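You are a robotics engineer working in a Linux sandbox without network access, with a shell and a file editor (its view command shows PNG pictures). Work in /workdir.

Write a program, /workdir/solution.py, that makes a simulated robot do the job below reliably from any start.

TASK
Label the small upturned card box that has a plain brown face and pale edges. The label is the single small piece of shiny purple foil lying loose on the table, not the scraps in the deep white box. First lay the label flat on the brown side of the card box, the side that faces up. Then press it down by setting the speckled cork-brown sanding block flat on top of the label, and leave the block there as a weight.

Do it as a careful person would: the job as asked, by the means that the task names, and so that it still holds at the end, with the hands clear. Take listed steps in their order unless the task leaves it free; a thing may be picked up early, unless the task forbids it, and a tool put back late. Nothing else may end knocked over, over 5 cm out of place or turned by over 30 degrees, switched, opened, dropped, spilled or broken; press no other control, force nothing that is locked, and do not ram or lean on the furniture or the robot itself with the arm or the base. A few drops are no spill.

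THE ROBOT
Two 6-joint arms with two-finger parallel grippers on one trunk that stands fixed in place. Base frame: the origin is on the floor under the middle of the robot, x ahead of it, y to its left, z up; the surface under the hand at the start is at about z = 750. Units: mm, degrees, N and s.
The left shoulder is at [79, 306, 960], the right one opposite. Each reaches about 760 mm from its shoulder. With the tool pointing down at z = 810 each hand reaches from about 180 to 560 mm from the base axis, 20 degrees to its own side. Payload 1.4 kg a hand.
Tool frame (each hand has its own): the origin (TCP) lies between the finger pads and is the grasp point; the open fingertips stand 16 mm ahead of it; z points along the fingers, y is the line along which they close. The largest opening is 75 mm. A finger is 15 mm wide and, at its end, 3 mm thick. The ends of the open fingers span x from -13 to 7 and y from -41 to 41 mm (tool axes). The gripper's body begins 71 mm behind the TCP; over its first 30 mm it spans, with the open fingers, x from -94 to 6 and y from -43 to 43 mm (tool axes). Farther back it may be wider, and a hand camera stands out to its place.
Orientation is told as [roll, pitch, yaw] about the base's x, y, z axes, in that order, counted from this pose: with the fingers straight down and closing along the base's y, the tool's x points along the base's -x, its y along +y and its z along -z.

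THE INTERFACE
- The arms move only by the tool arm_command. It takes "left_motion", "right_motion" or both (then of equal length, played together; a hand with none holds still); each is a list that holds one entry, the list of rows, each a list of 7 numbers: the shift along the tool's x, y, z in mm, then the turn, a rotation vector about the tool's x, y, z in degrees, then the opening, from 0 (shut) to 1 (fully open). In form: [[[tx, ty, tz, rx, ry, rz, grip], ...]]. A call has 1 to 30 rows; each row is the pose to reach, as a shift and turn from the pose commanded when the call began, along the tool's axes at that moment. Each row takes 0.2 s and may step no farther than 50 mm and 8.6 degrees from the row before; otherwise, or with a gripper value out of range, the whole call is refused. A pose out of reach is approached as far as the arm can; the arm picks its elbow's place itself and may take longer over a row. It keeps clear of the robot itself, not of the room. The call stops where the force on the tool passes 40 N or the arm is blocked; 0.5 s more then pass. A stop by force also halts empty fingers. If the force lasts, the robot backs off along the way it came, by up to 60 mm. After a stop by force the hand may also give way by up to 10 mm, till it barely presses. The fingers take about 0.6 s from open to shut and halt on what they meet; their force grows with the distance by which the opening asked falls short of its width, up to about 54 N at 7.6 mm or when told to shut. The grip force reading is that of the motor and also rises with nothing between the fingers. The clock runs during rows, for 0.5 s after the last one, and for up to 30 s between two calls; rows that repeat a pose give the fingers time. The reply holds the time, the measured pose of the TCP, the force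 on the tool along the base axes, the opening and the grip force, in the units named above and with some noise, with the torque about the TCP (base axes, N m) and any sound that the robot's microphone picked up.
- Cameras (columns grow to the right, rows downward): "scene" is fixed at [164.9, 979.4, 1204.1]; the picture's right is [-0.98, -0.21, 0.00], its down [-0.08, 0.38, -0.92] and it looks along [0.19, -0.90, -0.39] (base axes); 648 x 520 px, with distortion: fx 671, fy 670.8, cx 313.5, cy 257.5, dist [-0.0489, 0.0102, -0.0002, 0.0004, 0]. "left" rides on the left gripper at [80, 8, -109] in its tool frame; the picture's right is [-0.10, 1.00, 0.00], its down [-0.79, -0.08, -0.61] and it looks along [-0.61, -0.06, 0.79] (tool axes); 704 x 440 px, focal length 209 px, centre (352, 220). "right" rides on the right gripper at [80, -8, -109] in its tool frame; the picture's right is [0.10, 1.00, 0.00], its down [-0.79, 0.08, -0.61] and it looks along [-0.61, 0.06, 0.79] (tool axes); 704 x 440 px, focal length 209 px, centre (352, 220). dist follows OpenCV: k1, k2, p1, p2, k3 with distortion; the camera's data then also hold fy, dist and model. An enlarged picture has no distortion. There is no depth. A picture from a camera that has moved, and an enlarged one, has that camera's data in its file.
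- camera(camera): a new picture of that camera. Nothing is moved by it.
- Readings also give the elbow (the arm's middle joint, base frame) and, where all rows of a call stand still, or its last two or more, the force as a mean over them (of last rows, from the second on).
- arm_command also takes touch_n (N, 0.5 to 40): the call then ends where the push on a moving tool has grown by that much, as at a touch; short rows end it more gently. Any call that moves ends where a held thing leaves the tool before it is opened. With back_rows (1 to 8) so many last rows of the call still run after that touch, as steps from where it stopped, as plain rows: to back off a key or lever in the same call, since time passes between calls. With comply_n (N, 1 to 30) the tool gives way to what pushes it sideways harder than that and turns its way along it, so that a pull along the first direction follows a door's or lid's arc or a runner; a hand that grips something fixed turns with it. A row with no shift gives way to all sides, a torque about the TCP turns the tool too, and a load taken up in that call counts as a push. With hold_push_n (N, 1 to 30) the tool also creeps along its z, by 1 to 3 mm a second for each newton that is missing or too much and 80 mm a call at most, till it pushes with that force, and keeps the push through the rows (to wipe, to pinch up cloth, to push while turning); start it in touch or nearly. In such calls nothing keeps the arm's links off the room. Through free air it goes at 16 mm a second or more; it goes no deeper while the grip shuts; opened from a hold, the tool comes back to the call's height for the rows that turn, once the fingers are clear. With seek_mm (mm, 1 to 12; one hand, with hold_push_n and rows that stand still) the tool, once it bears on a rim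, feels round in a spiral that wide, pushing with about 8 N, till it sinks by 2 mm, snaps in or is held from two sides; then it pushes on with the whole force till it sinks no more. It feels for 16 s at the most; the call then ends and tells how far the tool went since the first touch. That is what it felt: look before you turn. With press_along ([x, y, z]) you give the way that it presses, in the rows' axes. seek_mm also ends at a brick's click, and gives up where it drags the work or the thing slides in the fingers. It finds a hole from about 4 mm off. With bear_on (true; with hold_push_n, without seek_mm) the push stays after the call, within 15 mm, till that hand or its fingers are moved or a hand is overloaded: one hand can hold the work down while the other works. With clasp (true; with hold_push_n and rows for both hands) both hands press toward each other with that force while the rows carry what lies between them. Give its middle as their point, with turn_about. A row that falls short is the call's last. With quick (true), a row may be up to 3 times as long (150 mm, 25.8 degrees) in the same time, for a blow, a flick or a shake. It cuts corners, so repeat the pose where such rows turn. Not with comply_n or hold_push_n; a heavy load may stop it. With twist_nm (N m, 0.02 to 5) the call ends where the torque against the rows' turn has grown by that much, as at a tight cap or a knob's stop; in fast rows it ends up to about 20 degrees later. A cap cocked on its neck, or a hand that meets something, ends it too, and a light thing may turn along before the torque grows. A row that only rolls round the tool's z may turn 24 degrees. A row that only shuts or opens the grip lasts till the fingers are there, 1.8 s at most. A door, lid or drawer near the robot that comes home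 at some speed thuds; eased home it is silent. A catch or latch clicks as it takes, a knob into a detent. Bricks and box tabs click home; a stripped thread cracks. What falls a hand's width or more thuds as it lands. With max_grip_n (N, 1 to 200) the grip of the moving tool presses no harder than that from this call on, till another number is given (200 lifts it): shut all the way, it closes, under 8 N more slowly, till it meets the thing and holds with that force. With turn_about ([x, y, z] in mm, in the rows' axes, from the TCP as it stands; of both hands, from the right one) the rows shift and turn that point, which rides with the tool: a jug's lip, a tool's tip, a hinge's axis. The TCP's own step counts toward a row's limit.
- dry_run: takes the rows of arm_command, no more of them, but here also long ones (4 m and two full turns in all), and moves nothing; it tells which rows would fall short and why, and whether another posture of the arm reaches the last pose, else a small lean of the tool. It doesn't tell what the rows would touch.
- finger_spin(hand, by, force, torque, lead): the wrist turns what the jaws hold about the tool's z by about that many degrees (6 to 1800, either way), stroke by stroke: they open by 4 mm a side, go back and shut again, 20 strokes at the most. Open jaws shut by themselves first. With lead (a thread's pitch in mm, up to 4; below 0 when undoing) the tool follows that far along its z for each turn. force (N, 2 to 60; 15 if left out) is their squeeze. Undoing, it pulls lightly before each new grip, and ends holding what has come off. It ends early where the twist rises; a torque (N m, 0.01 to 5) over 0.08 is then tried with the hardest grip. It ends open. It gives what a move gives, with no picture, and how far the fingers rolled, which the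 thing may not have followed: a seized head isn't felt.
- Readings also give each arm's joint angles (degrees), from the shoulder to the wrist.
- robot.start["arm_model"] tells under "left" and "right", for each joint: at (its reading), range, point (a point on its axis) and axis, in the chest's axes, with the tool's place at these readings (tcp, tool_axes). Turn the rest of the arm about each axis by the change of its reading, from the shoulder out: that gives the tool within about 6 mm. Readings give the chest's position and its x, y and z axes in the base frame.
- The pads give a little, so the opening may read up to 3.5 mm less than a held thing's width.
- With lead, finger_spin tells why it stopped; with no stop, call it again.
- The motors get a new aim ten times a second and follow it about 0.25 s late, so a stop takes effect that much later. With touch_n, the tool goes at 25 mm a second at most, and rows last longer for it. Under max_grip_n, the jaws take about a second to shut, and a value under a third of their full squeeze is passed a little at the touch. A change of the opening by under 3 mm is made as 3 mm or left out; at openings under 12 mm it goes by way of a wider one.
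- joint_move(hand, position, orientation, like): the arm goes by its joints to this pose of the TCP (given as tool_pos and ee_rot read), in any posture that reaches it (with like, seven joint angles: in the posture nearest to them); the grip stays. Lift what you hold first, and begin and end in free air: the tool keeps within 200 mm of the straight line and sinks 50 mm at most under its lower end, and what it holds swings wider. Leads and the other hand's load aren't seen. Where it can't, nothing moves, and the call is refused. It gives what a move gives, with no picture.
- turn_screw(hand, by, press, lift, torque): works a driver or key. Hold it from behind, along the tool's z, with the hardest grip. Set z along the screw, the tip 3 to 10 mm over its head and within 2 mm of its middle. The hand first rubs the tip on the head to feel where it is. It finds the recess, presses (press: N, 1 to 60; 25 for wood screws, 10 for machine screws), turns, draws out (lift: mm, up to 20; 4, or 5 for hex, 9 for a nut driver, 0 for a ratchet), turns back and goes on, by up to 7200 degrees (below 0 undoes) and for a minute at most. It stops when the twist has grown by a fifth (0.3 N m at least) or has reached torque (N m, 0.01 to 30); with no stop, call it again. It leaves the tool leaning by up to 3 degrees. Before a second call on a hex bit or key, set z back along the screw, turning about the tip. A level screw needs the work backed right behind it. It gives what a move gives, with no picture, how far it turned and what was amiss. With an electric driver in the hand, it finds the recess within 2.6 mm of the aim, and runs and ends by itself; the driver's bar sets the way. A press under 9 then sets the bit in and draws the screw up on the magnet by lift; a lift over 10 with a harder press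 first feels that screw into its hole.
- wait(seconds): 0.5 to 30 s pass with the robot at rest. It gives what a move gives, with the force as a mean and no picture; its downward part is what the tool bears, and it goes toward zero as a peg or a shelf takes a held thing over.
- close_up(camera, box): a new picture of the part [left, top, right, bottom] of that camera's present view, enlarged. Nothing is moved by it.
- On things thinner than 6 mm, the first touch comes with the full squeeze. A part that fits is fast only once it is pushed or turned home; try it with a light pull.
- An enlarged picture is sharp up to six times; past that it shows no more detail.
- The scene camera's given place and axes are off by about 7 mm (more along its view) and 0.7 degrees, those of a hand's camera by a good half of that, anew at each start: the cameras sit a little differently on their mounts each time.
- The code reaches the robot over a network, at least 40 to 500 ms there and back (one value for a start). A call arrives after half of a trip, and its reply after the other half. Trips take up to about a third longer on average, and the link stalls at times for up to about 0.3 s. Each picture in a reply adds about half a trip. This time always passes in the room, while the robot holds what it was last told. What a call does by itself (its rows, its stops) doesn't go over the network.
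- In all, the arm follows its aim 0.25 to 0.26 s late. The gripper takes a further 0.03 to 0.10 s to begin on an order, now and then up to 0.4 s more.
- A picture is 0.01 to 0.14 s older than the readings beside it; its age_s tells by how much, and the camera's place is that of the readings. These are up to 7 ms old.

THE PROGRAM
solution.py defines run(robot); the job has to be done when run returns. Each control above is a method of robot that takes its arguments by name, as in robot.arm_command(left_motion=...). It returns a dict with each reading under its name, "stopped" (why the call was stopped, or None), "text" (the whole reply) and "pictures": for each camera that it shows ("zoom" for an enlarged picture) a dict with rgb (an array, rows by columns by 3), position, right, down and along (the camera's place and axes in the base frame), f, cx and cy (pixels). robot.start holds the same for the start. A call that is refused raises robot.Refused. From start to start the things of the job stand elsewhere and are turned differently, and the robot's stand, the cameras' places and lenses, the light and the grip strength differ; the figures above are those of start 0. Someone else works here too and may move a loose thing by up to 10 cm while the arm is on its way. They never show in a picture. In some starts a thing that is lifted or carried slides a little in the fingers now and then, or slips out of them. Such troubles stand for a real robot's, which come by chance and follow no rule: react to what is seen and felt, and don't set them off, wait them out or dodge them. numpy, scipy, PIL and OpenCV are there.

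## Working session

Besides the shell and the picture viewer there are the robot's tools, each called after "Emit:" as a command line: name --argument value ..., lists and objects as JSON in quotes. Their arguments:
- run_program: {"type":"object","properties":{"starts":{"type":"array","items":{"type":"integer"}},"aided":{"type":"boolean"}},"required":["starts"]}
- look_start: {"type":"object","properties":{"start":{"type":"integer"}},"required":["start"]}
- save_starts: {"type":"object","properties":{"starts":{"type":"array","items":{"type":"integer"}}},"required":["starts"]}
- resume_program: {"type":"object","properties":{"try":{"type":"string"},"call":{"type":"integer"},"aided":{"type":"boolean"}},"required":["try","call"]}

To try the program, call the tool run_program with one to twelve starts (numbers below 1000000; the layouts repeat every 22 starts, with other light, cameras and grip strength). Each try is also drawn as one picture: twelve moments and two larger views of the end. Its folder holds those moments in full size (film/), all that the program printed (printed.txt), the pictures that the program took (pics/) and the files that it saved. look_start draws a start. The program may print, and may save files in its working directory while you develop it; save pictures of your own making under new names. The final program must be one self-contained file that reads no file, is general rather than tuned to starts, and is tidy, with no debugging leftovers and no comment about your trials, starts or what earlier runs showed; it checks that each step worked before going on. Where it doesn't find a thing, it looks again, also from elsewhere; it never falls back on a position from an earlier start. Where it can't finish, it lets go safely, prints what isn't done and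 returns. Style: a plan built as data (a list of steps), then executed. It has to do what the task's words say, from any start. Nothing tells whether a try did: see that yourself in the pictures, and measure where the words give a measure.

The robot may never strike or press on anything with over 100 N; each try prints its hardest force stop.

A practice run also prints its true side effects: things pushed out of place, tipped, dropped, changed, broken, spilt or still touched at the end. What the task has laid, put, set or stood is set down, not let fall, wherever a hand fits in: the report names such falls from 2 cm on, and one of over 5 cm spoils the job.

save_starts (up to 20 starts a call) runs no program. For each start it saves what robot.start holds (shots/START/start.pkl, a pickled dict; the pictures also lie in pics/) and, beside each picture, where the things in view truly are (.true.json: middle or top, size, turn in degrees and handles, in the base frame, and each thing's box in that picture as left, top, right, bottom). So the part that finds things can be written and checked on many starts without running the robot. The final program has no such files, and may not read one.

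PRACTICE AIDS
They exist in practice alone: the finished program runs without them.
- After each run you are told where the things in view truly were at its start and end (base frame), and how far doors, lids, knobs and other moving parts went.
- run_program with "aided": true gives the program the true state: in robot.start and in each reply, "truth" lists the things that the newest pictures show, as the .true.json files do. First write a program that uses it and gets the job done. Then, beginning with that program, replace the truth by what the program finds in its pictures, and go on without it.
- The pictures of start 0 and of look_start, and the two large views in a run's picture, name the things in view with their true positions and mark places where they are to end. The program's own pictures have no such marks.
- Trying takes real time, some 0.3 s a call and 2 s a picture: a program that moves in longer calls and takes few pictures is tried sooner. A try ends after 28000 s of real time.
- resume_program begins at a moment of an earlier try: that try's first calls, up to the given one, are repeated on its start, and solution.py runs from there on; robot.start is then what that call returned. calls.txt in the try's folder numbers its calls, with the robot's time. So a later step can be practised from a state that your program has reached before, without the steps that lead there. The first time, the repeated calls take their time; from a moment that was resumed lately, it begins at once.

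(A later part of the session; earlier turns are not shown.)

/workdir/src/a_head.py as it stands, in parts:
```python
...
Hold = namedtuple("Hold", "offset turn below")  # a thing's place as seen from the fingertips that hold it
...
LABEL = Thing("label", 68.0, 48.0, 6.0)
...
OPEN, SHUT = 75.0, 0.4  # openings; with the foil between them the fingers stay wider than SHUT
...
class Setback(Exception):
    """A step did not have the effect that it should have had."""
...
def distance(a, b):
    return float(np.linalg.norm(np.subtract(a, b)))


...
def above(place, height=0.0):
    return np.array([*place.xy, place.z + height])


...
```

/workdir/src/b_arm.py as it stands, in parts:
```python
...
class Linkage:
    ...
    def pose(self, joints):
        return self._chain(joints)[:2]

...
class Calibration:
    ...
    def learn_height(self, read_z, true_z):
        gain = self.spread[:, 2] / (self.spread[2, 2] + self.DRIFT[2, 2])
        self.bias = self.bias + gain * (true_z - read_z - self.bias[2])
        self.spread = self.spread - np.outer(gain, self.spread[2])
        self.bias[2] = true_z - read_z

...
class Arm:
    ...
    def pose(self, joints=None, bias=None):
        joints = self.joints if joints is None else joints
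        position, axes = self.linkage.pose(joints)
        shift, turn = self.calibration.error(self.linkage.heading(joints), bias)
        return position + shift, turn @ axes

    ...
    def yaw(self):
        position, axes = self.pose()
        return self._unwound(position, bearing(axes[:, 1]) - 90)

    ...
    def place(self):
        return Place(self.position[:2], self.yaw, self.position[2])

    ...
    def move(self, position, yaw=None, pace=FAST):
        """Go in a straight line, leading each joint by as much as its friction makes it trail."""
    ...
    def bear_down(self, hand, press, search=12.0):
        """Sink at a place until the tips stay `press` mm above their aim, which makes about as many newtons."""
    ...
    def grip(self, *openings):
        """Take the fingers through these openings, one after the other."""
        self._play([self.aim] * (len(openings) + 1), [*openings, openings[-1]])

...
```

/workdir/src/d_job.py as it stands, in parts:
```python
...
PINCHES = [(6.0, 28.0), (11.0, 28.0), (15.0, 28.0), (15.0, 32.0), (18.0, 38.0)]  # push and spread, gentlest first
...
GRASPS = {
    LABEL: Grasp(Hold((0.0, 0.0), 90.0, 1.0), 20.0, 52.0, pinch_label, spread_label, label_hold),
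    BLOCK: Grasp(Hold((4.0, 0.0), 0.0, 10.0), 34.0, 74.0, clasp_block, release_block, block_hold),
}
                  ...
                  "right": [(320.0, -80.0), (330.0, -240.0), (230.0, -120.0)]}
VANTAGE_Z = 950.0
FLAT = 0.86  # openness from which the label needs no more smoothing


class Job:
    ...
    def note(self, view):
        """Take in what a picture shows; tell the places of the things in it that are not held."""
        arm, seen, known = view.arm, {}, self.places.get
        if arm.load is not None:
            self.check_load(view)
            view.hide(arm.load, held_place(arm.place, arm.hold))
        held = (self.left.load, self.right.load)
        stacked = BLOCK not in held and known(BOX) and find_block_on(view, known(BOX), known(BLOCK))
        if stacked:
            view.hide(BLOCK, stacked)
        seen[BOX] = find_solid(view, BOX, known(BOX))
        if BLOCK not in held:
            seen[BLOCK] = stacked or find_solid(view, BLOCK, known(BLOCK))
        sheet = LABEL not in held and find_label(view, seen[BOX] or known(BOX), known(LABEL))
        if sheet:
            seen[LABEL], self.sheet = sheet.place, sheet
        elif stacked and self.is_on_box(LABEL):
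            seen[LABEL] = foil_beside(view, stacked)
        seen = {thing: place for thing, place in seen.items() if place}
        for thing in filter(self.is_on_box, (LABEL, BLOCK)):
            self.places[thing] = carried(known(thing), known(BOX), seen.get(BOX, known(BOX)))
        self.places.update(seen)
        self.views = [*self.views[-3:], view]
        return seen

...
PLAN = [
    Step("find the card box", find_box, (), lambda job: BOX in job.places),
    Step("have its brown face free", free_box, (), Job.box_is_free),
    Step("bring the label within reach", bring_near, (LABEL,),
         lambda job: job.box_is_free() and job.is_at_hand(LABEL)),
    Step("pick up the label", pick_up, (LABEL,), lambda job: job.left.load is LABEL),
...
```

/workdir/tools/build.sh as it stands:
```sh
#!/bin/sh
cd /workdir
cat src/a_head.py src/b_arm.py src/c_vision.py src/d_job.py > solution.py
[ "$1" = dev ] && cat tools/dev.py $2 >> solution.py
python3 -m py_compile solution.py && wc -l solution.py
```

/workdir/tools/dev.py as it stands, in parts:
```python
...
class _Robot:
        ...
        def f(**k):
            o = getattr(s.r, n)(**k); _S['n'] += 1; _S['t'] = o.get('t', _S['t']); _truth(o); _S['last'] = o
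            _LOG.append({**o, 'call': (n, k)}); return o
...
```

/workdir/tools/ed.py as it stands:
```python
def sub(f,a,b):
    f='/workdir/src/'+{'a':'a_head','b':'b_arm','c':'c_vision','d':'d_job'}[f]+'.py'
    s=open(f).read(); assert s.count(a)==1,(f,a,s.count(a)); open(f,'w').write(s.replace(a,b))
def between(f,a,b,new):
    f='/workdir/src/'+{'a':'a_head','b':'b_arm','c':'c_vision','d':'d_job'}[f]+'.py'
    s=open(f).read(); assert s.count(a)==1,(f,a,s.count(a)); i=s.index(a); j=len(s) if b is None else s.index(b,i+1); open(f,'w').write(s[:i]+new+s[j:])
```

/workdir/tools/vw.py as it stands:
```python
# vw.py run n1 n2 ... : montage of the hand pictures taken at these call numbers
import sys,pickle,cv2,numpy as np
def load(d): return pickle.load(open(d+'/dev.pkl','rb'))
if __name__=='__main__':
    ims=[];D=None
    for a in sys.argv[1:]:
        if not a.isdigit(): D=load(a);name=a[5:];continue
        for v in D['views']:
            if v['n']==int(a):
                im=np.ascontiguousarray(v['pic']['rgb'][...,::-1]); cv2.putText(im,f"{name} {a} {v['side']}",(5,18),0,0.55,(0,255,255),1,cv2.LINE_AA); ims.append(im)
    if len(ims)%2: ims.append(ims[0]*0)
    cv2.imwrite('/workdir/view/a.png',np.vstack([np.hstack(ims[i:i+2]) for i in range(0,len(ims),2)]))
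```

```bash
cd /workdir && grep LOOK runs/034_start56/dev.txt | head -9 | cut -c1-220; cat > tools/pin.py <<'E'
import re,sys,numpy as np
for d in sys.argv[1:]:
    try: L=open(d+'/dev.txt').read().split('\n')
    except: continue
    for i,l in enumerate(L):
        if 'learn_height' in l:
            sp=[x for x in L[:i] if ' grip ' in x][-1]; spread=re.search(r'grip ([\d.]+)',sp)[1]
            mv=L[i-1]; err=re.search(r'err \[(.*?)\]',mv)[1]; yaw=re.search(r' y(-?\d+) p(\d+)',mv).groups()
            lk=[x for x in L[:i] if 'LOOK' in x][-1]; e=re.search(r'labe\[(.*?)\]',lk)
            g=L[i+1]; w=re.search(r' w ([-\d.]+)',g); f=re.search(r'(L\d+/\d+ W\d+/\d+)',g); o=re.search(r' o([\d.]+)',g)
            h=next((re.search(r'hold \[(.*?)\]',x)[1] for x in L[i:i+8] if 'hold [' in x),'-')
            wd=next((re.search(r'(L\d+/\d+).* o([\d.]+)',x).groups() for x in L[i:i+40] if 'withdrawn foil' in x),'-') if h!='-' else '-'
            a=np.radians(float(yaw[0])); R=np.array([[np.cos(a),np.sin(a)],[-np.sin(a),np.cos(a)]])
            er=np.array(err.split(),float); ee=np.array(e[1].split(),float) if e else np.zeros(3)
            print(d[5:],'sp%.0f'%float(spread),'p'+yaw[1],'pr%.0f'%er[2],'armerr',np.round(R@er[:2],1),'viserr',np.round(R@ee[:2],1),'%.0f'%ee[2],'w',w and w[1],f and f[1],o and o[1],'hold',h,'->',*wd)
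E
python3 tools/pin.py runs/02[1-9]_* runs/03*
```

```text
  0   0.0 r LOOK  card[18.5 -4.8 -2.4] sand[ 10.  -13.2  -3.3] labe[11.4 -6.3 -3.9] len68 o0.97 | b [-0.5 -1.1 -1.5] sd [ 0.5  0.4  2. ] tw0.0 m [ 0.  0.  0.] 0 
  0   0.0 l LOOK  card[-1.2 -6.9  0. ] sand[  4.5 -22.4   0.4] labe[ -1.1 -13.1   0. ] len71 o1.00 | b [ 0.1 -1.3  5.3] sd [ 0.7  0.8  1.8] tw0.0 m [ 0.  0.  0.] 0 
  4   7.8 l LOOK  card[-2.2 -2.  -1.6] labe[-7.6 -6.  -0.2] len70 o1.02 | b [ 0.1 -1.5  1. ] sd [ 0.5  0.5  0.4] tw-1.7 m [ 0.4  4.2 -4.9] 1 
  6  10.5 l LOOK  sand[ -3.5 -11.3  -0.7] labe[-3.7 -2.4  0.9] len68 o0.99 | b [ 0.1 -1.7  1.5] sd [ 0.6  0.4  1.2] tw-1.7 m [ 0.4  4.2 -4.9] 1 
  9  14.6 l LOOK  card[ 360.3 -517.5  -85. ] labe[-2.3  1.2  1.3] len69 o1.01 | b [-0.1 -1.1  1.3] sd [ 0.3  0.1  1.6] tw-1.7 m [ 0.4  4.2 -5. ] 2 
 15  32.1 l LOOK   | b [-0.2 -1.2 -1. ] sd [ 0.3  0.1  1. ] tw-1.7 m [ 0.4  4.2 -5. ] 2 hold [ 0.9  5.8] 0.5
 26  32.1 l LOOK   | b [-0.2 -1.2 -1. ] sd [ 0.3  0.1  1. ] tw-1.7 m [ 0.4  4.2 -5. ] 2 hold [ 0.9  5.8] 0.5
 29  41.9 l LOOK   | b [-0.2 -1.2 -1. ] sd [ 0.3  0.1  1. ] tw-1.7 m [ 0.4  4.2 -5. ] 2 hold [ 0.7  6.2] 0.5
021_start22 sp28 p0 pr7 armerr [-1.1 -1.6] viserr [-5.9 -1.1] 1 w 1.5 L40/47 W40/37 0.66 hold  1.8  6.9 -> -
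021_start26 sp28 p0 pr8 armerr [-0.8  0.6] viserr [ -0.9 -11.4] 2 w 1.4 L40/39 W47/39 0.65 hold -3.3  3.1 -> -
021_start34 sp28 p0 pr8 armerr [-3.  -0.9] viserr [-3.6 -1.2] 1 w 1.4 L49/41 W49/43 0.74 hold -2.2  2.2 -> -
021_start34 sp34 p0 pr5 armerr [-0.5  0.1] viserr [-3.7 -0. ] -3 w 1.4 L25/24 W46/44 0.39 hold -1.2  2.1 -> -
021_start36 sp28 p0 pr8 armerr [-0.9 -2. ] viserr [-2.9  0.2] 1 w 1.3 L47/42 W49/45 0.74 hold -1.2  7.8 -> -
022_start26 sp28 p0 pr8 armerr [2.1 1.2] viserr [ -0.3 -11.7] 1 w 1.4 L45/45 W45/34 0.68 hold -7.4  4.1 -> L49/52 0.79
022_start34 sp28 p0 pr7 armerr [ 0.1 -0.5] viserr [-3.8 -1.2] 0 w 1.7 L43/43 W48/40 0.71 hold -1.7  3.2 -> L51/56 0.86
022_start36 sp28 p0 pr8 armerr [-1.  -2.2] viserr [-3.9  1.3] 1 w 1.3 L40/46 W44/47 0.66 hold -3.1  1.6 -> L51/66 0.86
023_start22 sp28 p0 pr7 armerr [-1.1 -2. ] viserr [-5.4 -1.4] 1 w 1.5 L40/45 W45/42 0.72 hold  0.9  7.5 -> L39/41 0.64
023_start22 sp16 p0 pr7 armerr [-1.7  0.2] viserr [-3.6  0.3] -0 w 1.5 L34/35 W45/38 0.54 hold  0.8  1.  -> L39/41 0.64
023_start26 sp28 p0 pr8 armerr [-0.4  0.6] viserr [ -0.7 -11.6] 2 w 1.4 L21/26 W41/47 0.48 hold -3.1  0.6 -> L45/47 0.79
023_start36 sp28 p0 pr8 armerr [-1.5 -2.8] viserr [-2.7 -0.2] 1 w 1.6 L49/45 W50/36 0.74 hold -3.6  7.8 -> L62/58 0.99
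024_start23 sp28 p0 pr8 armerr [-1.7  0.6] viserr [ 8.2 -9.7] 0 w 0.0 L65/65 W48/48 1.00 hold - -> -
024_start23 sp34 p0 pr6 armerr [ 0.6 -0.3] viserr [ 7.8 -8.4] 1 w 1.4 L51/47 W48/38 0.75 hold -2.5  8.6 -> L57/55 0.85
024_start24 sp28 p0 pr7 armerr [-0.6 -0.7] viserr [ 4.  -5.9] 2 w 1.4 L29/44 W46/38 0.60 hold -2.   8.2 -> L59/61 0.96
024_start27 sp28 p0 pr7 armerr [-1.1 -0.6] viserr [-13.1   1.5] 0 w 1.7 L47/47 W47/39 0.75 hold -0.2  0.4 -> L63/60 0.97
024_start28 sp28 p0 pr8 armerr [-2.5 -2. ] viserr [ 4.4 -1.5] 2 w 1.3 L46/44 W50/30 0.75 hold -4.9  8.4 -> L49/47 0.74
024_start29 sp28 p0 pr7 armerr [-0.9 -1.6] viserr [ 1.5 -2.2] 0 w 1.7 L48/45 W47/38 0.72 hold -3.   8.2 -> L49/50 0.77
025_start25 sp28 p0 pr7 armerr [-1.  -1.8] viserr [ 9.3 -0.6] -6 w 1.7 L46/43 W40/44 0.69 hold  5.2  1.4 -> L60/46 0.85
025_start30 sp28 p0 pr8 armerr [ 0.5 -0.5] viserr [ 3.5 -6.2] 2 w 0.0 L65/64 W47/46 1.00 hold - -> -
025_start30 sp34 p0 pr6 armerr [-0.5  1.2] viserr [ 3.1 -4.8] 0 w 1.6 L34/38 W43/38 0.54 hold -1.5 -3.3 -> -
025_start31 sp28 p0 pr6 armerr [-2.8 -3.1] viserr [ 0.4 -2.9] 1 w 1.4 L46/49 W44/47 0.77 hold  1.2  7.6 -> L56/53 0.86
025_start32 sp28 p0 pr7 armerr [-1.4 -1.3] viserr [-3.7 -1.6] 0 w 1.3 L45/42 W42/32 0.60 hold -2.1  4.1 -> L50/49 0.76
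025_start33 sp28 p0 pr6 armerr [ 0.1 -0.2] viserr [-1.9 -3.3] 2 w 1.2 L44/43 W47/34 0.67 hold -1.9  7.3 -> L50/51 0.71
025_start35 sp28 p0 pr8 armerr [-1.1 -1.6] viserr [3.  0.5] 0 w 0.0 L61/56 W46/48 1.00 hold - -> -
025_start35 sp34 p0 pr6 armerr [-0.8 -0.2] viserr [ 3.7 -0.1] -2 w 1.6 L34/31 W42/44 0.55 hold -3.8  0.1 -> L35/34 0.58
027_start25 sp28 p0 pr11 armerr [-0.7 -0.8] viserr [7.9 0.1] -6 w 1.6 L39/42 W44/38 0.67 hold -0.7  0.9 -> L55/47 0.77
027_start30 sp28 p0 pr12 armerr [0.1 0.2] viserr [ 3.4 -6.3] 1 w 1.6 L47/31 W48/45 0.67 hold -2.8  7.6 -> L55/45 0.83
027_start35 sp28 p0 pr13 armerr [-0.6 -2.1] viserr [ 3.2 -0.2] -0 w 0.0 L60/52 W43/44 0.88 hold - -> -
027_start35 sp31 p0 pr14 armerr [-1. -1.] viserr [3.4 1.8] -1 w 1.8 L34/31 W46/36 0.50 hold -3.6  0.6 -> L45/49 0.74
027_start37 sp28 p0 pr11 armerr [ 1.6 -0.9] viserr [ 1.5 -7.7] 3 w 1.6 L49/43 W48/34 0.72 hold -5.   7.8 -> L58/52 0.84
027_start38 sp28 p0 pr12 armerr [0.1 0.5] viserr [-9.2  6.4] 0 w 1.4 L43/29 W45/46 0.63 hold -1.1 -1.2 -> L62/49 0.85
027_start39 sp28 p0 pr13 armerr [-1.5 -0.8] viserr [ 10.6 -13.9] 3 w 1.4 L36/47 W43/36 0.62 hold -1.5  2.2 -> L40/53 0.69
030_start30 sp24 p0 pr8 armerr [0.8 0.5] viserr [ 1.  -5.6] -2 w 14.9 L67/68 W48/48 1.00 hold - -> -
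030_start35 sp24 p0 pr10 armerr [-1.7 -0.8] viserr [ 2.8 -0.6] 1 w 15.2 L67/69 W47/48 1.00 hold - -> -
031_start23 sp24 p0 pr9 armerr [-2.2  0. ] viserr [ 8.6 -9.3] -0 w 0.0 L65/65 W46/47 1.00 hold - -> -
031_start30 sp24 p0 pr8 armerr [-1.  -0.7] viserr [ 2.6 -5.8] 1 w 0.0 L59/61 W44/46 0.98 hold - -> -
031_start35 sp24 p0 pr9 armerr [-1.  -1.9] viserr [3.  0.4] 0 w 0.0 L62/61 W44/48 0.99 hold - -> -
031_start39 sp24 p0 pr9 armerr [-1.3 -1.1] viserr [ 10.6 -13.7] 3 w 1.3 L48/46 W45/41 0.71 hold -3.1  1.8 -> L56/53 0.85
032_start30 sp28 p0 pr9 armerr [0.6 0.1] viserr [ 3.4 -6. ] 2 w 1.9 L36/41 W32/45 0.64 hold -3.   3.5 -> L38/46 0.65
032_start44 sp28 p0 pr8 armerr [-0.1 -1.9] viserr [-2.6 -1.5] 0 w 1.5 L45/40 W45/39 0.64 hold -3.6  5.7 -> L60/56 0.94
032_start48 sp28 p0 pr9 armerr [-0.3  0.7] viserr [  1.4 -11.6] 1 w 1.5 L41/43 W47/46 0.69 hold -4.8  1.2 -> L50/65 0.84
032_start56 sp28 p0 pr9 armerr [-1.1 -0.9] viserr [-1.2 -2.5] 1 w 1.4 L40/43 W46/47 0.69 hold -3.7  2.5 -> L45/49 0.77
032_start58 sp28 p0 pr10 armerr [-1.8 -1.8] viserr [-2.7 -1.8] 2 w 1.6 L47/40 W48/45 0.73 hold -1.6  8.5 -> L64/62 1.00
032_start62 sp28 p0 pr6 armerr [-2.8 -0.9] viserr [-5.9 -2.5] 1 w 1.4 L31/42 W43/33 0.62 hold  1.7  3.7 -> L55/48 0.84
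033_start30 sp31 p0 pr12 armerr [ 0.2 -0. ] viserr [ 3.4 -6. ] 1 w 0.0 L65/57 W45/47 1.00 hold - -> -
033_start30 sp28 p0 pr13 armerr [-0.9 -1.7] viserr [ 6.9 -5. ] -0 w 1.6 L48/37 W46/46 0.72 hold -4.3  7.9 -> L51/43 0.76
033_start35 sp31 p0 pr13 armerr [-2.  -1.7] viserr [ 3.4 -0.2] 1 w 1.4 L48/48 W49/46 0.81 hold -2.9  8.4 -> L54/56 0.92
033_start48 sp31 p0 pr13 armerr [-3.9 -0.4] viserr [  0.7 -10.6] 1 w 1.5 L40/37 W41/22 0.52 hold  0.1  7.3 -> L52/42 0.71
033_start56 sp31 p0 pr12 armerr [-0.4 -1.4] viserr [-1.9 -1.6] 1 w 1.4 L50/40 W48/30 0.67 hold -4.6  7.7 -> L65/55 0.92
034_start23 sp31 p0 pr13 armerr [-4.3 -1.8] viserr [ 8.2 -7.9] 0 w 1.6 L30/34 W43/43 0.59 hold  1.2  8.1 -> L50/52 0.82
034_start30 sp31 p0 pr12 armerr [ 0.5 -0.1] viserr [ 3.4 -6. ] 1 w 0.0 L62/56 W48/47 0.99 hold - -> -
034_start30 sp28 p0 pr12 armerr [0.3 1.2] viserr [ 2.8 -5.2] -0 w 1.6 L29/29 W38/42 0.50 hold -1.9  0.1 -> L31/42 0.57
034_start35 sp31 p0 pr13 armerr [-1.8 -1.9] viserr [ 3.3 -0.5] 2 w 1.4 L49/49 W50/44 0.80 hold -3.6  8.9 -> L52/51 0.81
034_start48 sp31 p0 pr13 armerr [-0.5 -0.5] viserr [  1.1 -10.3] 1 w 1.5 L39/32 W42/34 0.55 hold -2.3  1.6 -> L56/39 0.72
034_start56 sp31 p0 pr12 armerr [-0.8 -1.1] viserr [-2.1 -1.5] 1 w 1.4 L37/34 W48/48 0.62 hold  0.9  5.8 -> L66/59 0.87
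```

```bash
cd /workdir && PYTHONPATH=tools python3 - <<'E'
from ed import *
sub('d','''        seen = {thing: place for thing, place in seen.items() if place}
''','''        seen = {thing: place for thing, place in seen.items()
                if place and distance(place.xy, known(thing, place).xy) < MOST_SHIFT}
''')
sub('d','''VANTAGE_Z = 950.0
''','''VANTAGE_Z = 950.0
MOST_SHIFT = 140.0  # a sighting farther from a thing's known place counts only once it has been missed there
''')
E
cat > tools/x6.py <<'E'

GRASPS[LABEL] = GRASPS[LABEL]._replace(hold=Hold((0.0, 7.0), 90.0, 1.0))
PINCHES[:] = [(6.0, 27.0), (10.0, 27.0)]
MOST_SETBACKS = 2
del PLAN[5:]
E
sh tools/build.sh dev tools/x6.py; python3 tools/vw.py runs/034_start56 9 6
```

```text
1249 solution.py
```

View /workdir/view/a.png

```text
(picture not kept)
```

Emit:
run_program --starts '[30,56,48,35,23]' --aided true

```text
start 30: the program ran to its end; ended at 56 s after 30 calls; force stops 0; side effects: none; picture: runs/035_start30/film.png
truly, at the start (base frame, mm): offcut of foil middle [425.0, 205.0, 754.0], its own corners [[383.0, 211.0, 761.0], [406.0, 169.0, 754.0], [467.0, 200.0, 756.0], [442.0, 241.0, 760.0]], 100% lying open; upturned card box middle [437.0, 332.0, 784.0], turned -3.0 degrees; sanding block middle [432.0, 104.0, 765.0], turned 85.0 degrees; free end of the tape middle [383.0, -178.0, 828.0], slid to 0.0 (shut 0.0, open 45.0); wooden box middle [419.0, 630.0, 846.0], turned 159.0 degrees; swivel lid middle [598.0, 343.0, 780.0], turned to 128.7 degrees (shut 0.0, open 135.0); swivel lid middle [423.0, 646.0, 851.0], turned to -0.0 degrees (shut 0.0, open 135.0); tape roll middle [467.0, -176.0, 808.0], turned to 0.0 degrees (shut 0.0, open 360.0); red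 tape dispenser middle [455.0, -176.0, 798.0], turned -89.0 degrees; swivel lid middle [356.0, 662.0, 810.0], turned to -0.0 degrees (shut 0.0, open 135.0); wooden pot middle [598.0, 278.0, 761.0], turned -80.0 degrees; wooden box middle [600.0, 255.0, 763.0], turned -86.0 degrees; wooden pot middle [540.0, 188.0, 758.0], turned -50.0 degrees; wooden box middle [357.0, 678.0, 809.0], turned 169.0 degrees; wooden box middle [460.0, 677.0, 823.0], turned -70.0 degrees; swivel lid middle [547.0, 656.0, 866.0], turned to -0.0 degrees (shut 0.0, open 135.0)
truly, at the end (base frame, mm): offcut of foil middle [426.0, 327.0, 823.0], its own corners [[404.0, 296.0, 828.0], [447.0, 302.0, 822.0], [450.0, 351.0, 835.0], [408.0, 362.0, 828.0]], 86% lying open; upturned card box middle [437.0, 332.0, 784.0], turned -3.0 degrees; sanding block middle [432.0, 104.0, 765.0], turned 85.0 degrees; swivel lid middle [598.0, 343.0, 780.0], turned to 128.7 degrees (shut 0.0, open 135.0); wooden pot middle [598.0, 278.0, 761.0], turned -80.0 degrees; wooden box middle [600.0, 255.0, 763.0], turned -86.0 degrees; wooden pot middle [540.0, 188.0, 758.0], turned -50.0 degrees; free end of the tape middle [383.0, -178.0, 828.0], slid to 0.0 (shut 0.0, open 45.0); red gift box lid middle [436.0, -366.0, 783.0], turned -93.0 degrees; small patterned box middle [432.0, -247.0, 758.0], turned -92.0 degrees; tape roll middle [467.0, -176.0, 808.0], turned to 0.0 degrees (shut 0.0, open 360.0); red tape dispenser middle [455.0, -176.0, 798.0], turned -89.0 degrees; wrapped parcel middle [785.0, 327.0, 834.0], turned -89.0 degrees; swivel lid middle [547.0, 656.0, 866.0], turned to -0.0 degrees (shut 0.0, open 135.0); wrapped parcel middle [783.0, 326.0, 801.0], turned -90.0 degrees; wooden box middle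 [547.0, 656.0, 849.0], turned -157.0 degrees
truly, parts that move: free end of the tape slides from 0 (shut) to 45 (open) mm: 0 at the start, 0 to 0 on the way, 0 at the end; swivel lid turns from 0 (shut) to 135 (open) degrees: 128.7 at the start, 128.7 to 128.7 on the way, 128.7 at the end; swivel lid turns from 0 (shut) to 135 (open) degrees: -0 at the start, -0 to -0 on the way, -0 at the end; tape roll turns from 0 (shut) to 360 (open) degrees: 0 at the start, 0 to 0 on the way, 0 at the end; swivel lid turns from 0 (shut) to 135 (open) degrees: -0 at the start, -0 to -0 on the way, -0 at the end; swivel lid turns from 0 (shut) to 135 (open) degrees: -0 at the start, -0 to -0 on the way, -0 at the end; swivel lid turns from 0 (shut) to 135 (open) degrees: 128.7 at the start, 128.7 to 128.7 on the way, 128.7 at the end
Done: the label lies on the box, under the sanding block.

start 56: the program ran to its end; ended at 94 s after 50 calls; force stops 0; side effects: none; picture: runs/035_start56/film.png
truly, at the start (base frame, mm): offcut of foil middle [275.0, 55.0, 754.0], its own corners [[233.0, 61.0, 761.0], [256.0, 19.0, 754.0], [317.0, 50.0, 756.0], [292.0, 91.0, 760.0]], 100% lying open; upturned card box middle [264.0, 207.0, 784.0], turned 153.0 degrees; sanding block middle [400.0, -86.0, 765.0], turned 89.0 degrees; wooden pot middle [390.0, 38.0, 758.0], turned -50.0 degrees; swivel lid middle [447.0, 193.0, 780.0], turned to 128.7 degrees (shut 0.0, open 135.0); wooden pot middle [448.0, 128.0, 761.0], turned -80.0 degrees; wooden box middle [269.0, 480.0, 846.0], turned 159.0 degrees; wooden box middle [450.0, 105.0, 763.0], turned -86.0 degrees; swivel lid middle [273.0, 496.0, 851.0], turned to -0.0 degrees (shut 0.0, open 135.0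); wooden pot lid middle [507.0, -138.0, 782.0], turned -108.0 degrees; swivel lid middle [397.0, 506.0, 866.0], turned to -0.0 degrees (shut 0.0, open 135.0); wooden pot middle [499.0, -134.0, 762.0], turned 8.0 degrees; wooden pot middle [505.0, -159.0, 779.0], turned -115.0 degrees; free end of the tape middle [233.0, -328.0, 828.0], slid to 0.0 (shut 0.0, open 45.0); wooden box middle [397.0, 506.0, 849.0], turned -157.0 degrees; tape roll middle [317.0, -326.0, 808.0], turned to 0.0 degrees (shut 0.0, open 360.0)
truly, at the end (base frame, mm): offcut of foil middle [269.0, 217.0, 823.0], its own corners [[235.0, 198.0, 826.0], [275.0, 191.0, 831.0], [305.0, 225.0, 826.0], [269.0, 254.0, 830.0]], 83% lying open; upturned card box middle [264.0, 207.0, 784.0], turned 153.0 degrees; sanding block middle [400.0, -86.0, 765.0], turned 89.0 degrees; free end of the tape middle [233.0, -328.0, 828.0], slid to 0.0 (shut 0.0, open 45.0); tape roll middle [317.0, -326.0, 808.0], turned to 0.0 degrees (shut 0.0, open 360.0); swivel lid middle [447.0, 193.0, 780.0], turned to 128.7 degrees (shut 0.0, open 135.0); ball of spoilt foil middle [449.0, -406.0, 910.0], turned 98.0 degrees; red tape dispenser middle [305.0, -326.0, 798.0], turned -89.0 degrees; wooden pot middle [448.0, 128.0, 761.0], turned -80.0 degrees; wooden box middle [450.0, 105.0, 763.0], turned -86.0 degrees; wooden pot middle [390.0, 38.0, 758.0], turned -50.0 degrees; small patterned box middle [282.0, -397.0, 758.0], turned -92.0 degrees; offcut of foil middle [461.0, -466.0, 933.0], its own corners [[422.0, -427.0, 920.0], [449.0, -521.0, 932.0], [502.0, -505.0, 946.0], [476.0, -413.0, 927.0]], 100% lying open; ball of spoilt foil middle [498.0, -393.0, 910.0], turned 51.0 degrees; red gift box lid middle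 [286.0, -516.0, 783.0], turned -93.0 degrees; wooden box middle [269.0, 480.0, 846.0], turned 159.0 degrees
truly, parts that move: swivel lid turns from 0 (shut) to 135 (open) degrees: 128.7 at the start, 128.7 to 128.7 on the way, 128.7 at the end; swivel lid turns from 0 (shut) to 135 (open) degrees: -0 at the start, -0 to -0 on the way, -0 at the end; swivel lid turns from 0 (shut) to 135 (open) degrees: -0 at the start, -0 to -0 on the way, -0 at the end; free end of the tape slides from 0 (shut) to 45 (open) mm: 0 at the start, 0 to 0 on the way, 0 at the end; tape roll turns from 0 (shut) to 360 (open) degrees: 0 at the start, 0 to 0 on the way, 0 at the end; swivel lid turns from 0 (shut) to 135 (open) degrees: 0 at the start, 0 to 0 on the way, 0 at the end; swivel lid turns from 0 (shut) to 135 (open) degrees: 0 at the start, 0 to 0 on the way, 0 at the end; swivel lid turns from 0 (shut) to 135 (open) degrees: 128.7 at the start, 128.7 to 128.7 on the way, 128.7 at the end
pick up the label: the fingertips slid over the label
pick up the label: the fingertips slid over the label
Done: the label lies on the box, under the sanding block.

start 48: the program ran to its end; ended at 76 s after 34 calls; force stops 0; side effects: none; picture: runs/035_start48/film.png
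truly, at the start (base frame, mm): offcut of foil middle [325.0, 5.0, 754.0], its own corners [[283.0, 11.0, 761.0], [306.0, -31.0, 754.0], [367.0, 0.0, 756.0], [342.0, 41.0, 760.0]], 100% lying open; upturned card box middle [363.0, 238.0, 784.0], turned 142.0 degrees; sanding block middle [276.0, -87.0, 765.0], turned -80.0 degrees; wooden pot middle [440.0, -12.0, 758.0], turned -50.0 degrees; swivel lid middle [497.0, 143.0, 780.0], turned to 128.7 degrees (shut 0.0, open 135.0); free end of the tape middle [283.0, -378.0, 828.0], slid to 0.0 (shut 0.0, open 45.0); wooden pot middle [498.0, 78.0, 761.0], turned -80.0 degrees; wooden box middle [319.0, 430.0, 846.0], turned 159.0 degrees; wooden box middle [500.0, 55.0, 763.0], turned -86.0 degrees; wooden pot lid middle [557.0, -188.0, 782.0], turned -108.0 degrees; tape roll middle [367.0, -376.0, 808.0], turned to 0.0 degrees (shut 0.0, open 360.0); swivel lid middle [323.0, 446.0, 851.0], turned to -0.0 degrees (shut 0.0, open 135.0); red tape dispenser middle [355.0, -376.0, 798.0], turned -89.0 degrees; wooden pot middle [586.0, -200.0, 783.0], turned 123.0 degrees; wooden pot middle [552.0, -277.0, 780.0], turned -95.0 degrees; swivel lid middle [447.0, 456.0, 866.0], turned to -0.0 degrees (shut 0.0, open 135.0)
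truly, at the end (base frame, mm): offcut of foil middle [402.0, 304.0, 824.0], its own corners [[367.0, 293.0, 833.0], [402.0, 266.0, 819.0], [434.0, 313.0, 839.0], [404.0, 341.0, 835.0]], 95% lying open; upturned card box middle [398.0, 303.0, 784.0], turned 141.0 degrees; sanding block middle [276.0, -87.0, 765.0], turned -80.0 degrees; free end of the tape middle [283.0, -378.0, 828.0], slid to 0.0 (shut 0.0, open 45.0); swivel lid middle [447.0, 456.0, 866.0], turned to -0.0 degrees (shut 0.0, open 135.0); wooden box middle [447.0, 456.0, 849.0], turned -157.0 degrees; swivel lid middle [538.0, 432.0, 833.0], turned to 0.0 degrees (shut 0.0, open 135.0); swivel lid middle [444.0, 453.0, 785.0], turned to 0.0 degrees (shut 0.0, open 135.0); wooden box middle [538.0, 432.0, 816.0], turned 178.0 degrees; swivel lid middle [497.0, 143.0, 780.0], turned to 128.7 degrees (shut 0.0, open 135.0); tape roll middle [367.0, -376.0, 808.0], turned to 0.0 degrees (shut 0.0, open 360.0); swivel lid middle [544.0, 428.0, 779.0], turned to 0.0 degrees (shut 0.0, open 135.0); wooden box middle [545.0, 444.0, 779.0], turned -3.0 degrees; swivel lid middle [539.0, 483.0, 833.0], turned to -0.0 degrees (shut 0.0, open 135.0); red tape dispenser middle [355.0, -376.0, 798.0], turned -89.0 degrees; swivel lid middle [544.0, 470.0, 779.0], turned to 0.0 degrees (shut 0.0, open 135.0)
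truly, parts that move: swivel lid turns from 0 (shut) to 135 (open) degrees: 128.7 at the start, 128.7 to 128.7 on the way, 128.7 at the end; free end of the tape slides from 0 (shut) to 45 (open) mm: 0 at the start, 0 to 0 on the way, 0 at the end; tape roll turns from 0 (shut) to 360 (open) degrees: 0 at the start, 0 to 0 on the way, 0 at the end; swivel lid turns from 0 (shut) to 135 (open) degrees: -0 at the start, -0 to -0 on the way, -0 at the end; swivel lid turns from 0 (shut) to 135 (open) degrees: -0 at the start, -0 to -0 on the way, -0 at the end; swivel lid turns from 0 (shut) to 135 (open) degrees: 128.7 at the start, 128.7 to 128.7 on the way, 128.7 at the end; swivel lid turns from 0 (shut) to 135 (open) degrees: 0 at the start, 0 to 0 on the way, 0 at the end; swivel lid turns from 0 (shut) to 135 (open) degrees: 0 at the start, 0 to 0 on the way, 0 at the end
Done: the label lies on the box, under the sanding block.

start 35: the program ran to its end; ended at 90 s after 41 calls; force stops 0; side effects: none; picture: runs/035_start35/film.png
truly, at the start (base frame, mm): offcut of foil middle [275.0, 55.0, 754.0], its own corners [[233.0, 61.0, 761.0], [256.0, 19.0, 754.0], [317.0, 50.0, 756.0], [292.0, 91.0, 760.0]], 100% lying open; upturned card box middle [259.0, 253.0, 784.0], turned -83.0 degrees; sanding block middle [325.0, -83.0, 765.0], turned 34.0 degrees; wooden pot middle [390.0, 38.0, 758.0], turned -50.0 degrees; wooden box middle [269.0, 480.0, 846.0], turned 159.0 degrees; swivel lid middle [273.0, 496.0, 851.0], turned to -0.0 degrees (shut 0.0, open 135.0); swivel lid middle [447.0, 193.0, 780.0], turned to 128.7 degrees (shut 0.0, open 135.0); swivel lid middle [397.0, 506.0, 866.0], turned to -0.0 degrees (shut 0.0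, open 135.0); wooden box middle [397.0, 506.0, 849.0], turned -157.0 degrees; wooden box middle [450.0, 105.0, 763.0], turned -86.0 degrees; wooden box middle [310.0, 527.0, 823.0], turned -70.0 degrees; wooden pot middle [448.0, 128.0, 761.0], turned -80.0 degrees; wooden pot lid middle [507.0, -138.0, 782.0], turned -108.0 degrees; swivel lid middle [206.0, 512.0, 810.0], turned to -0.0 degrees (shut 0.0, open 135.0); wooden pot middle [505.0, -159.0, 779.0], turned -115.0 degrees; free end of the tape middle [233.0, -328.0, 828.0], slid to 0.0 (shut 0.0, open 45.0)
truly, at the end (base frame, mm): offcut of foil middle [278.0, 254.0, 827.0], its own corners [[259.0, 279.0, 839.0], [264.0, 237.0, 832.0], [292.0, 222.0, 830.0], [307.0, 265.0, 838.0]], 74% lying open; upturned card box middle [259.0, 253.0, 784.0], turned -83.0 degrees; sanding block middle [325.0, -83.0, 765.0], turned 34.0 degrees; free end of the tape middle [233.0, -328.0, 828.0], slid to 0.0 (shut 0.0, open 45.0); tape roll middle [317.0, -326.0, 808.0], turned to 0.0 degrees (shut 0.0, open 360.0); ball of spoilt foil middle [449.0, -406.0, 910.0], turned 98.0 degrees; red tape dispenser middle [305.0, -326.0, 798.0], turned -89.0 degrees; swivel lid middle [447.0, 193.0, 780.0], turned to 128.7 degrees (shut 0.0, open 135.0); small patterned box middle [282.0, -397.0, 758.0], turned -92.0 degrees; wooden pot middle [448.0, 128.0, 761.0], turned -80.0 degrees; wooden box middle [450.0, 105.0, 763.0], turned -86.0 degrees; wooden pot middle [390.0, 38.0, 758.0], turned -50.0 degrees; red gift box lid middle [286.0, -516.0, 783.0], turned -93.0 degrees; ball of spoilt foil middle [466.0, -543.0, 910.0], turned 67.0 degrees; wooden pot middle [500.0, -316.0, 779.0], turned -75.0 degrees; offcut of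 foil middle [503.0, -535.0, 932.0], its own corners [[453.0, -519.0, 933.0], [469.0, -571.0, 938.0], [553.0, -549.0, 938.0], [537.0, -498.0, 932.0]], 100% lying open
truly, parts that move: swivel lid turns from 0 (shut) to 135 (open) degrees: -0 at the start, -0 to -0 on the way, -0 at the end; swivel lid turns from 0 (shut) to 135 (open) degrees: 128.7 at the start, 128.7 to 128.7 on the way, 128.7 at the end; swivel lid turns from 0 (shut) to 135 (open) degrees: -0 at the start, -0 to -0 on the way, -0 at the end; swivel lid turns from 0 (shut) to 135 (open) degrees: -0 at the start, -0 to -0 on the way, -0 at the end; free end of the tape slides from 0 (shut) to 45 (open) mm: 0 at the start, 0 to 0 on the way, 0 at the end; tape roll turns from 0 (shut) to 360 (open) degrees: 0 at the start, 0 to 0 on the way, 0 at the end; swivel lid turns from 0 (shut) to 135 (open) degrees: 128.7 at the start, 128.7 to 128.7 on the way, 128.7 at the end
pick up the label: the fingertips slid over the label
Done: the label lies on the box, under the sanding block.

start 23: the program ran to its end; ended at 79 s after 30 calls; force stops 0; side effects: none; picture: runs/035_start23/film.png
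truly, at the start (base frame, mm): offcut of foil middle [325.0, -45.0, 754.0], its own corners [[283.0, -39.0, 761.0], [306.0, -81.0, 754.0], [367.0, -50.0, 756.0], [342.0, -9.0, 760.0]], 100% lying open; upturned card box middle [336.0, 166.0, 784.0], turned 174.0 degrees; sanding block middle [395.0, -168.0, 765.0], turned 115.0 degrees; wooden pot middle [440.0, -62.0, 758.0], turned -50.0 degrees; swivel lid middle [497.0, 93.0, 780.0], turned to 128.7 degrees (shut 0.0, open 135.0); wooden box middle [319.0, 380.0, 846.0], turned 159.0 degrees; swivel lid middle [323.0, 396.0, 851.0], turned to -0.0 degrees (shut 0.0, open 135.0); wooden pot middle [498.0, 28.0, 761.0], turned -80.0 degrees; wooden pot lid middle [557.0, -238.0, 782.0], turned -108.0 degrees; swivel lid middle [447.0, 406.0, 866.0], turned to -0.0 degrees (shut 0.0, open 135.0); wooden pot middle [555.0, -259.0, 779.0], turned -115.0 degrees; wooden box middle [500.0, 5.0, 763.0], turned -86.0 degrees; wooden box middle [447.0, 406.0, 849.0], turned -157.0 degrees; wooden box middle [360.0, 427.0, 823.0], turned -70.0 degrees; wooden pot lid middle [553.0, -292.0, 774.0], turned -87.0 degrees; wooden pot middle [586.0, -250.0, 783.0], turned 123.0 degrees
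truly, at the end (base frame, mm): offcut of foil middle [338.0, 154.0, 823.0], its own corners [[311.0, 132.0, 820.0], [357.0, 132.0, 819.0], [366.0, 178.0, 824.0], [321.0, 184.0, 834.0]], 82% lying open; upturned card box middle [336.0, 166.0, 784.0], turned 174.0 degrees; sanding block middle [395.0, -168.0, 765.0], turned 115.0 degrees; free end of the tape middle [283.0, -428.0, 828.0], slid to 0.0 (shut 0.0, open 45.0); swivel lid middle [497.0, 93.0, 780.0], turned to 128.7 degrees (shut 0.0, open 135.0); tape roll middle [367.0, -426.0, 808.0], turned to 0.0 degrees (shut 0.0, open 360.0); wooden box middle [319.0, 380.0, 846.0], turned 159.0 degrees; wooden pot middle [498.0, 28.0, 761.0], turned -80.0 degrees; swivel lid middle [323.0, 396.0, 851.0], turned to -0.0 degrees (shut 0.0, open 135.0); red tape dispenser middle [355.0, -426.0, 798.0], turned -89.0 degrees; wooden box middle [500.0, 5.0, 763.0], turned -86.0 degrees; swivel lid middle [447.0, 406.0, 866.0], turned to -0.0 degrees (shut 0.0, open 135.0); wooden box middle [447.0, 406.0, 849.0], turned -157.0 degrees; wooden box middle [360.0, 427.0, 823.0], turned -70.0 degrees; wooden pot middle [440.0, -62.0, 758.0], turned -50.0 degrees; small patterned box middle [332.0, -497.0, 758.0], turned -92.0 degrees
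truly, parts that move: swivel lid turns from 0 (shut) to 135 (open) degrees: 128.7 at the start, 128.7 to 128.7 on the way, 128.7 at the end; swivel lid turns from 0 (shut) to 135 (open) degrees: -0 at the start, -0 to -0 on the way, -0 at the end; swivel lid turns from 0 (shut) to 135 (open) degrees: -0 at the start, -0 to -0 on the way, -0 at the end; swivel lid turns from 0 (shut) to 135 (open) degrees: 0 at the start, 0 to 0 on the way, 0 at the end; swivel lid turns from 0 (shut) to 135 (open) degrees: -0 at the start, -0 to -0 on the way, -0 at the end; tape roll turns from 0 (shut) to 360 (open) degrees: 0 at the start, 0 to 0 on the way, 0 at the end; free end of the tape slides from 0 (shut) to 45 (open) mm: 0 at the start, 0 to 0 on the way, 0 at the end; swivel lid turns from 0 (shut) to 135 (open) degrees: 128.7 at the start, 128.7 to 128.7 on the way, 128.7 at the end
Done: the label lies on the box, under the sanding block.
```

```bash
cd /workdir && python3 tools/pin.py runs/035*
```

```text
035_start23 sp27 p0 pr9 armerr [-0.3  0.6] viserr [ 8.8 -7.5] 0 w 1.6 L48/39 W48/42 0.71 hold -1.2  9.  -> L53/47 0.82
035_start30 sp27 p0 pr9 armerr [-0.5 -0.9] viserr [ 3.8 -5.6] 2 w 1.6 L64/35 W43/43 0.73 hold   7.7  10.7 -> L66/49 0.86
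035_start35 sp27 p0 pr9 armerr [-2.4 -1.7] viserr [ 3.3 -0.2] 1 w 0.0 L61/64 W44/47 1.00 hold - -> -
035_start35 sp27 p0 pr10 armerr [-1.8 -1.1] viserr [3.  1.9] -0 w 1.6 L38/20 W44/39 0.48 hold  4.4  9.3 -> L50/32 0.74
035_start48 sp27 p0 pr9 armerr [-0.7  0.5] viserr [  1.3 -11.9] 2 w 1.5 L45/36 W46/40 0.68 hold -3.6  9.6 -> L61/57 0.95
035_start56 sp27 p0 pr9 armerr [-0.7 -1.2] viserr [-1.7 -1.3] 1 w 0.0 L66/65 W47/47 1.00 hold - -> -
035_start56 sp27 p0 pr10 armerr [-0.3  0.7] viserr [-2.   0.2] -1 w 0.0 L64/66 W45/47 1.00 hold - -> -
035_start56 sp27 p0 pr10 armerr [ 0.6 -0.8] viserr [-1.5 -1.1] 1 w 1.1 L62/40 W42/45 0.73 hold   5.5  12.2 -> L66/45 0.83
```

```bash
cd /workdir && cat > tools/x7.py <<'E'

def pinch_label(job, arm, hand):
    press, spread = [(6.0, 30.0), (10.0, 30.0), (10.0, 34.0)][job.missed_pinches]
    arm.grip(spread)
    arm.bear_down(hand, press)
    arm.calibration.learn_height(arm.linkage.pose(arm.joints)[0][2], hand.z)
    arm.grip(*np.linspace(spread, 15.0, 5)[1:])
    arm.move(above(arm.place, 4.5), pace=arm.CREEP)
    arm.grip(10.0, 5.0, 0.0)
    job.label_smoothed = False
    job.missed_pinches = job.missed_pinches + 1 if arm.width < SHUT else 0
    if job.missed_pinches:
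        arm.grip(spread)
        raise Setback("the fingertips slid over the label")
GRASPS[LABEL] = GRASPS[LABEL]._replace(take=pinch_label)
MOST_SETBACKS = 2
del PLAN[5:]
E
sh tools/build.sh dev tools/x7.py
```

```text
1261 solution.py
```

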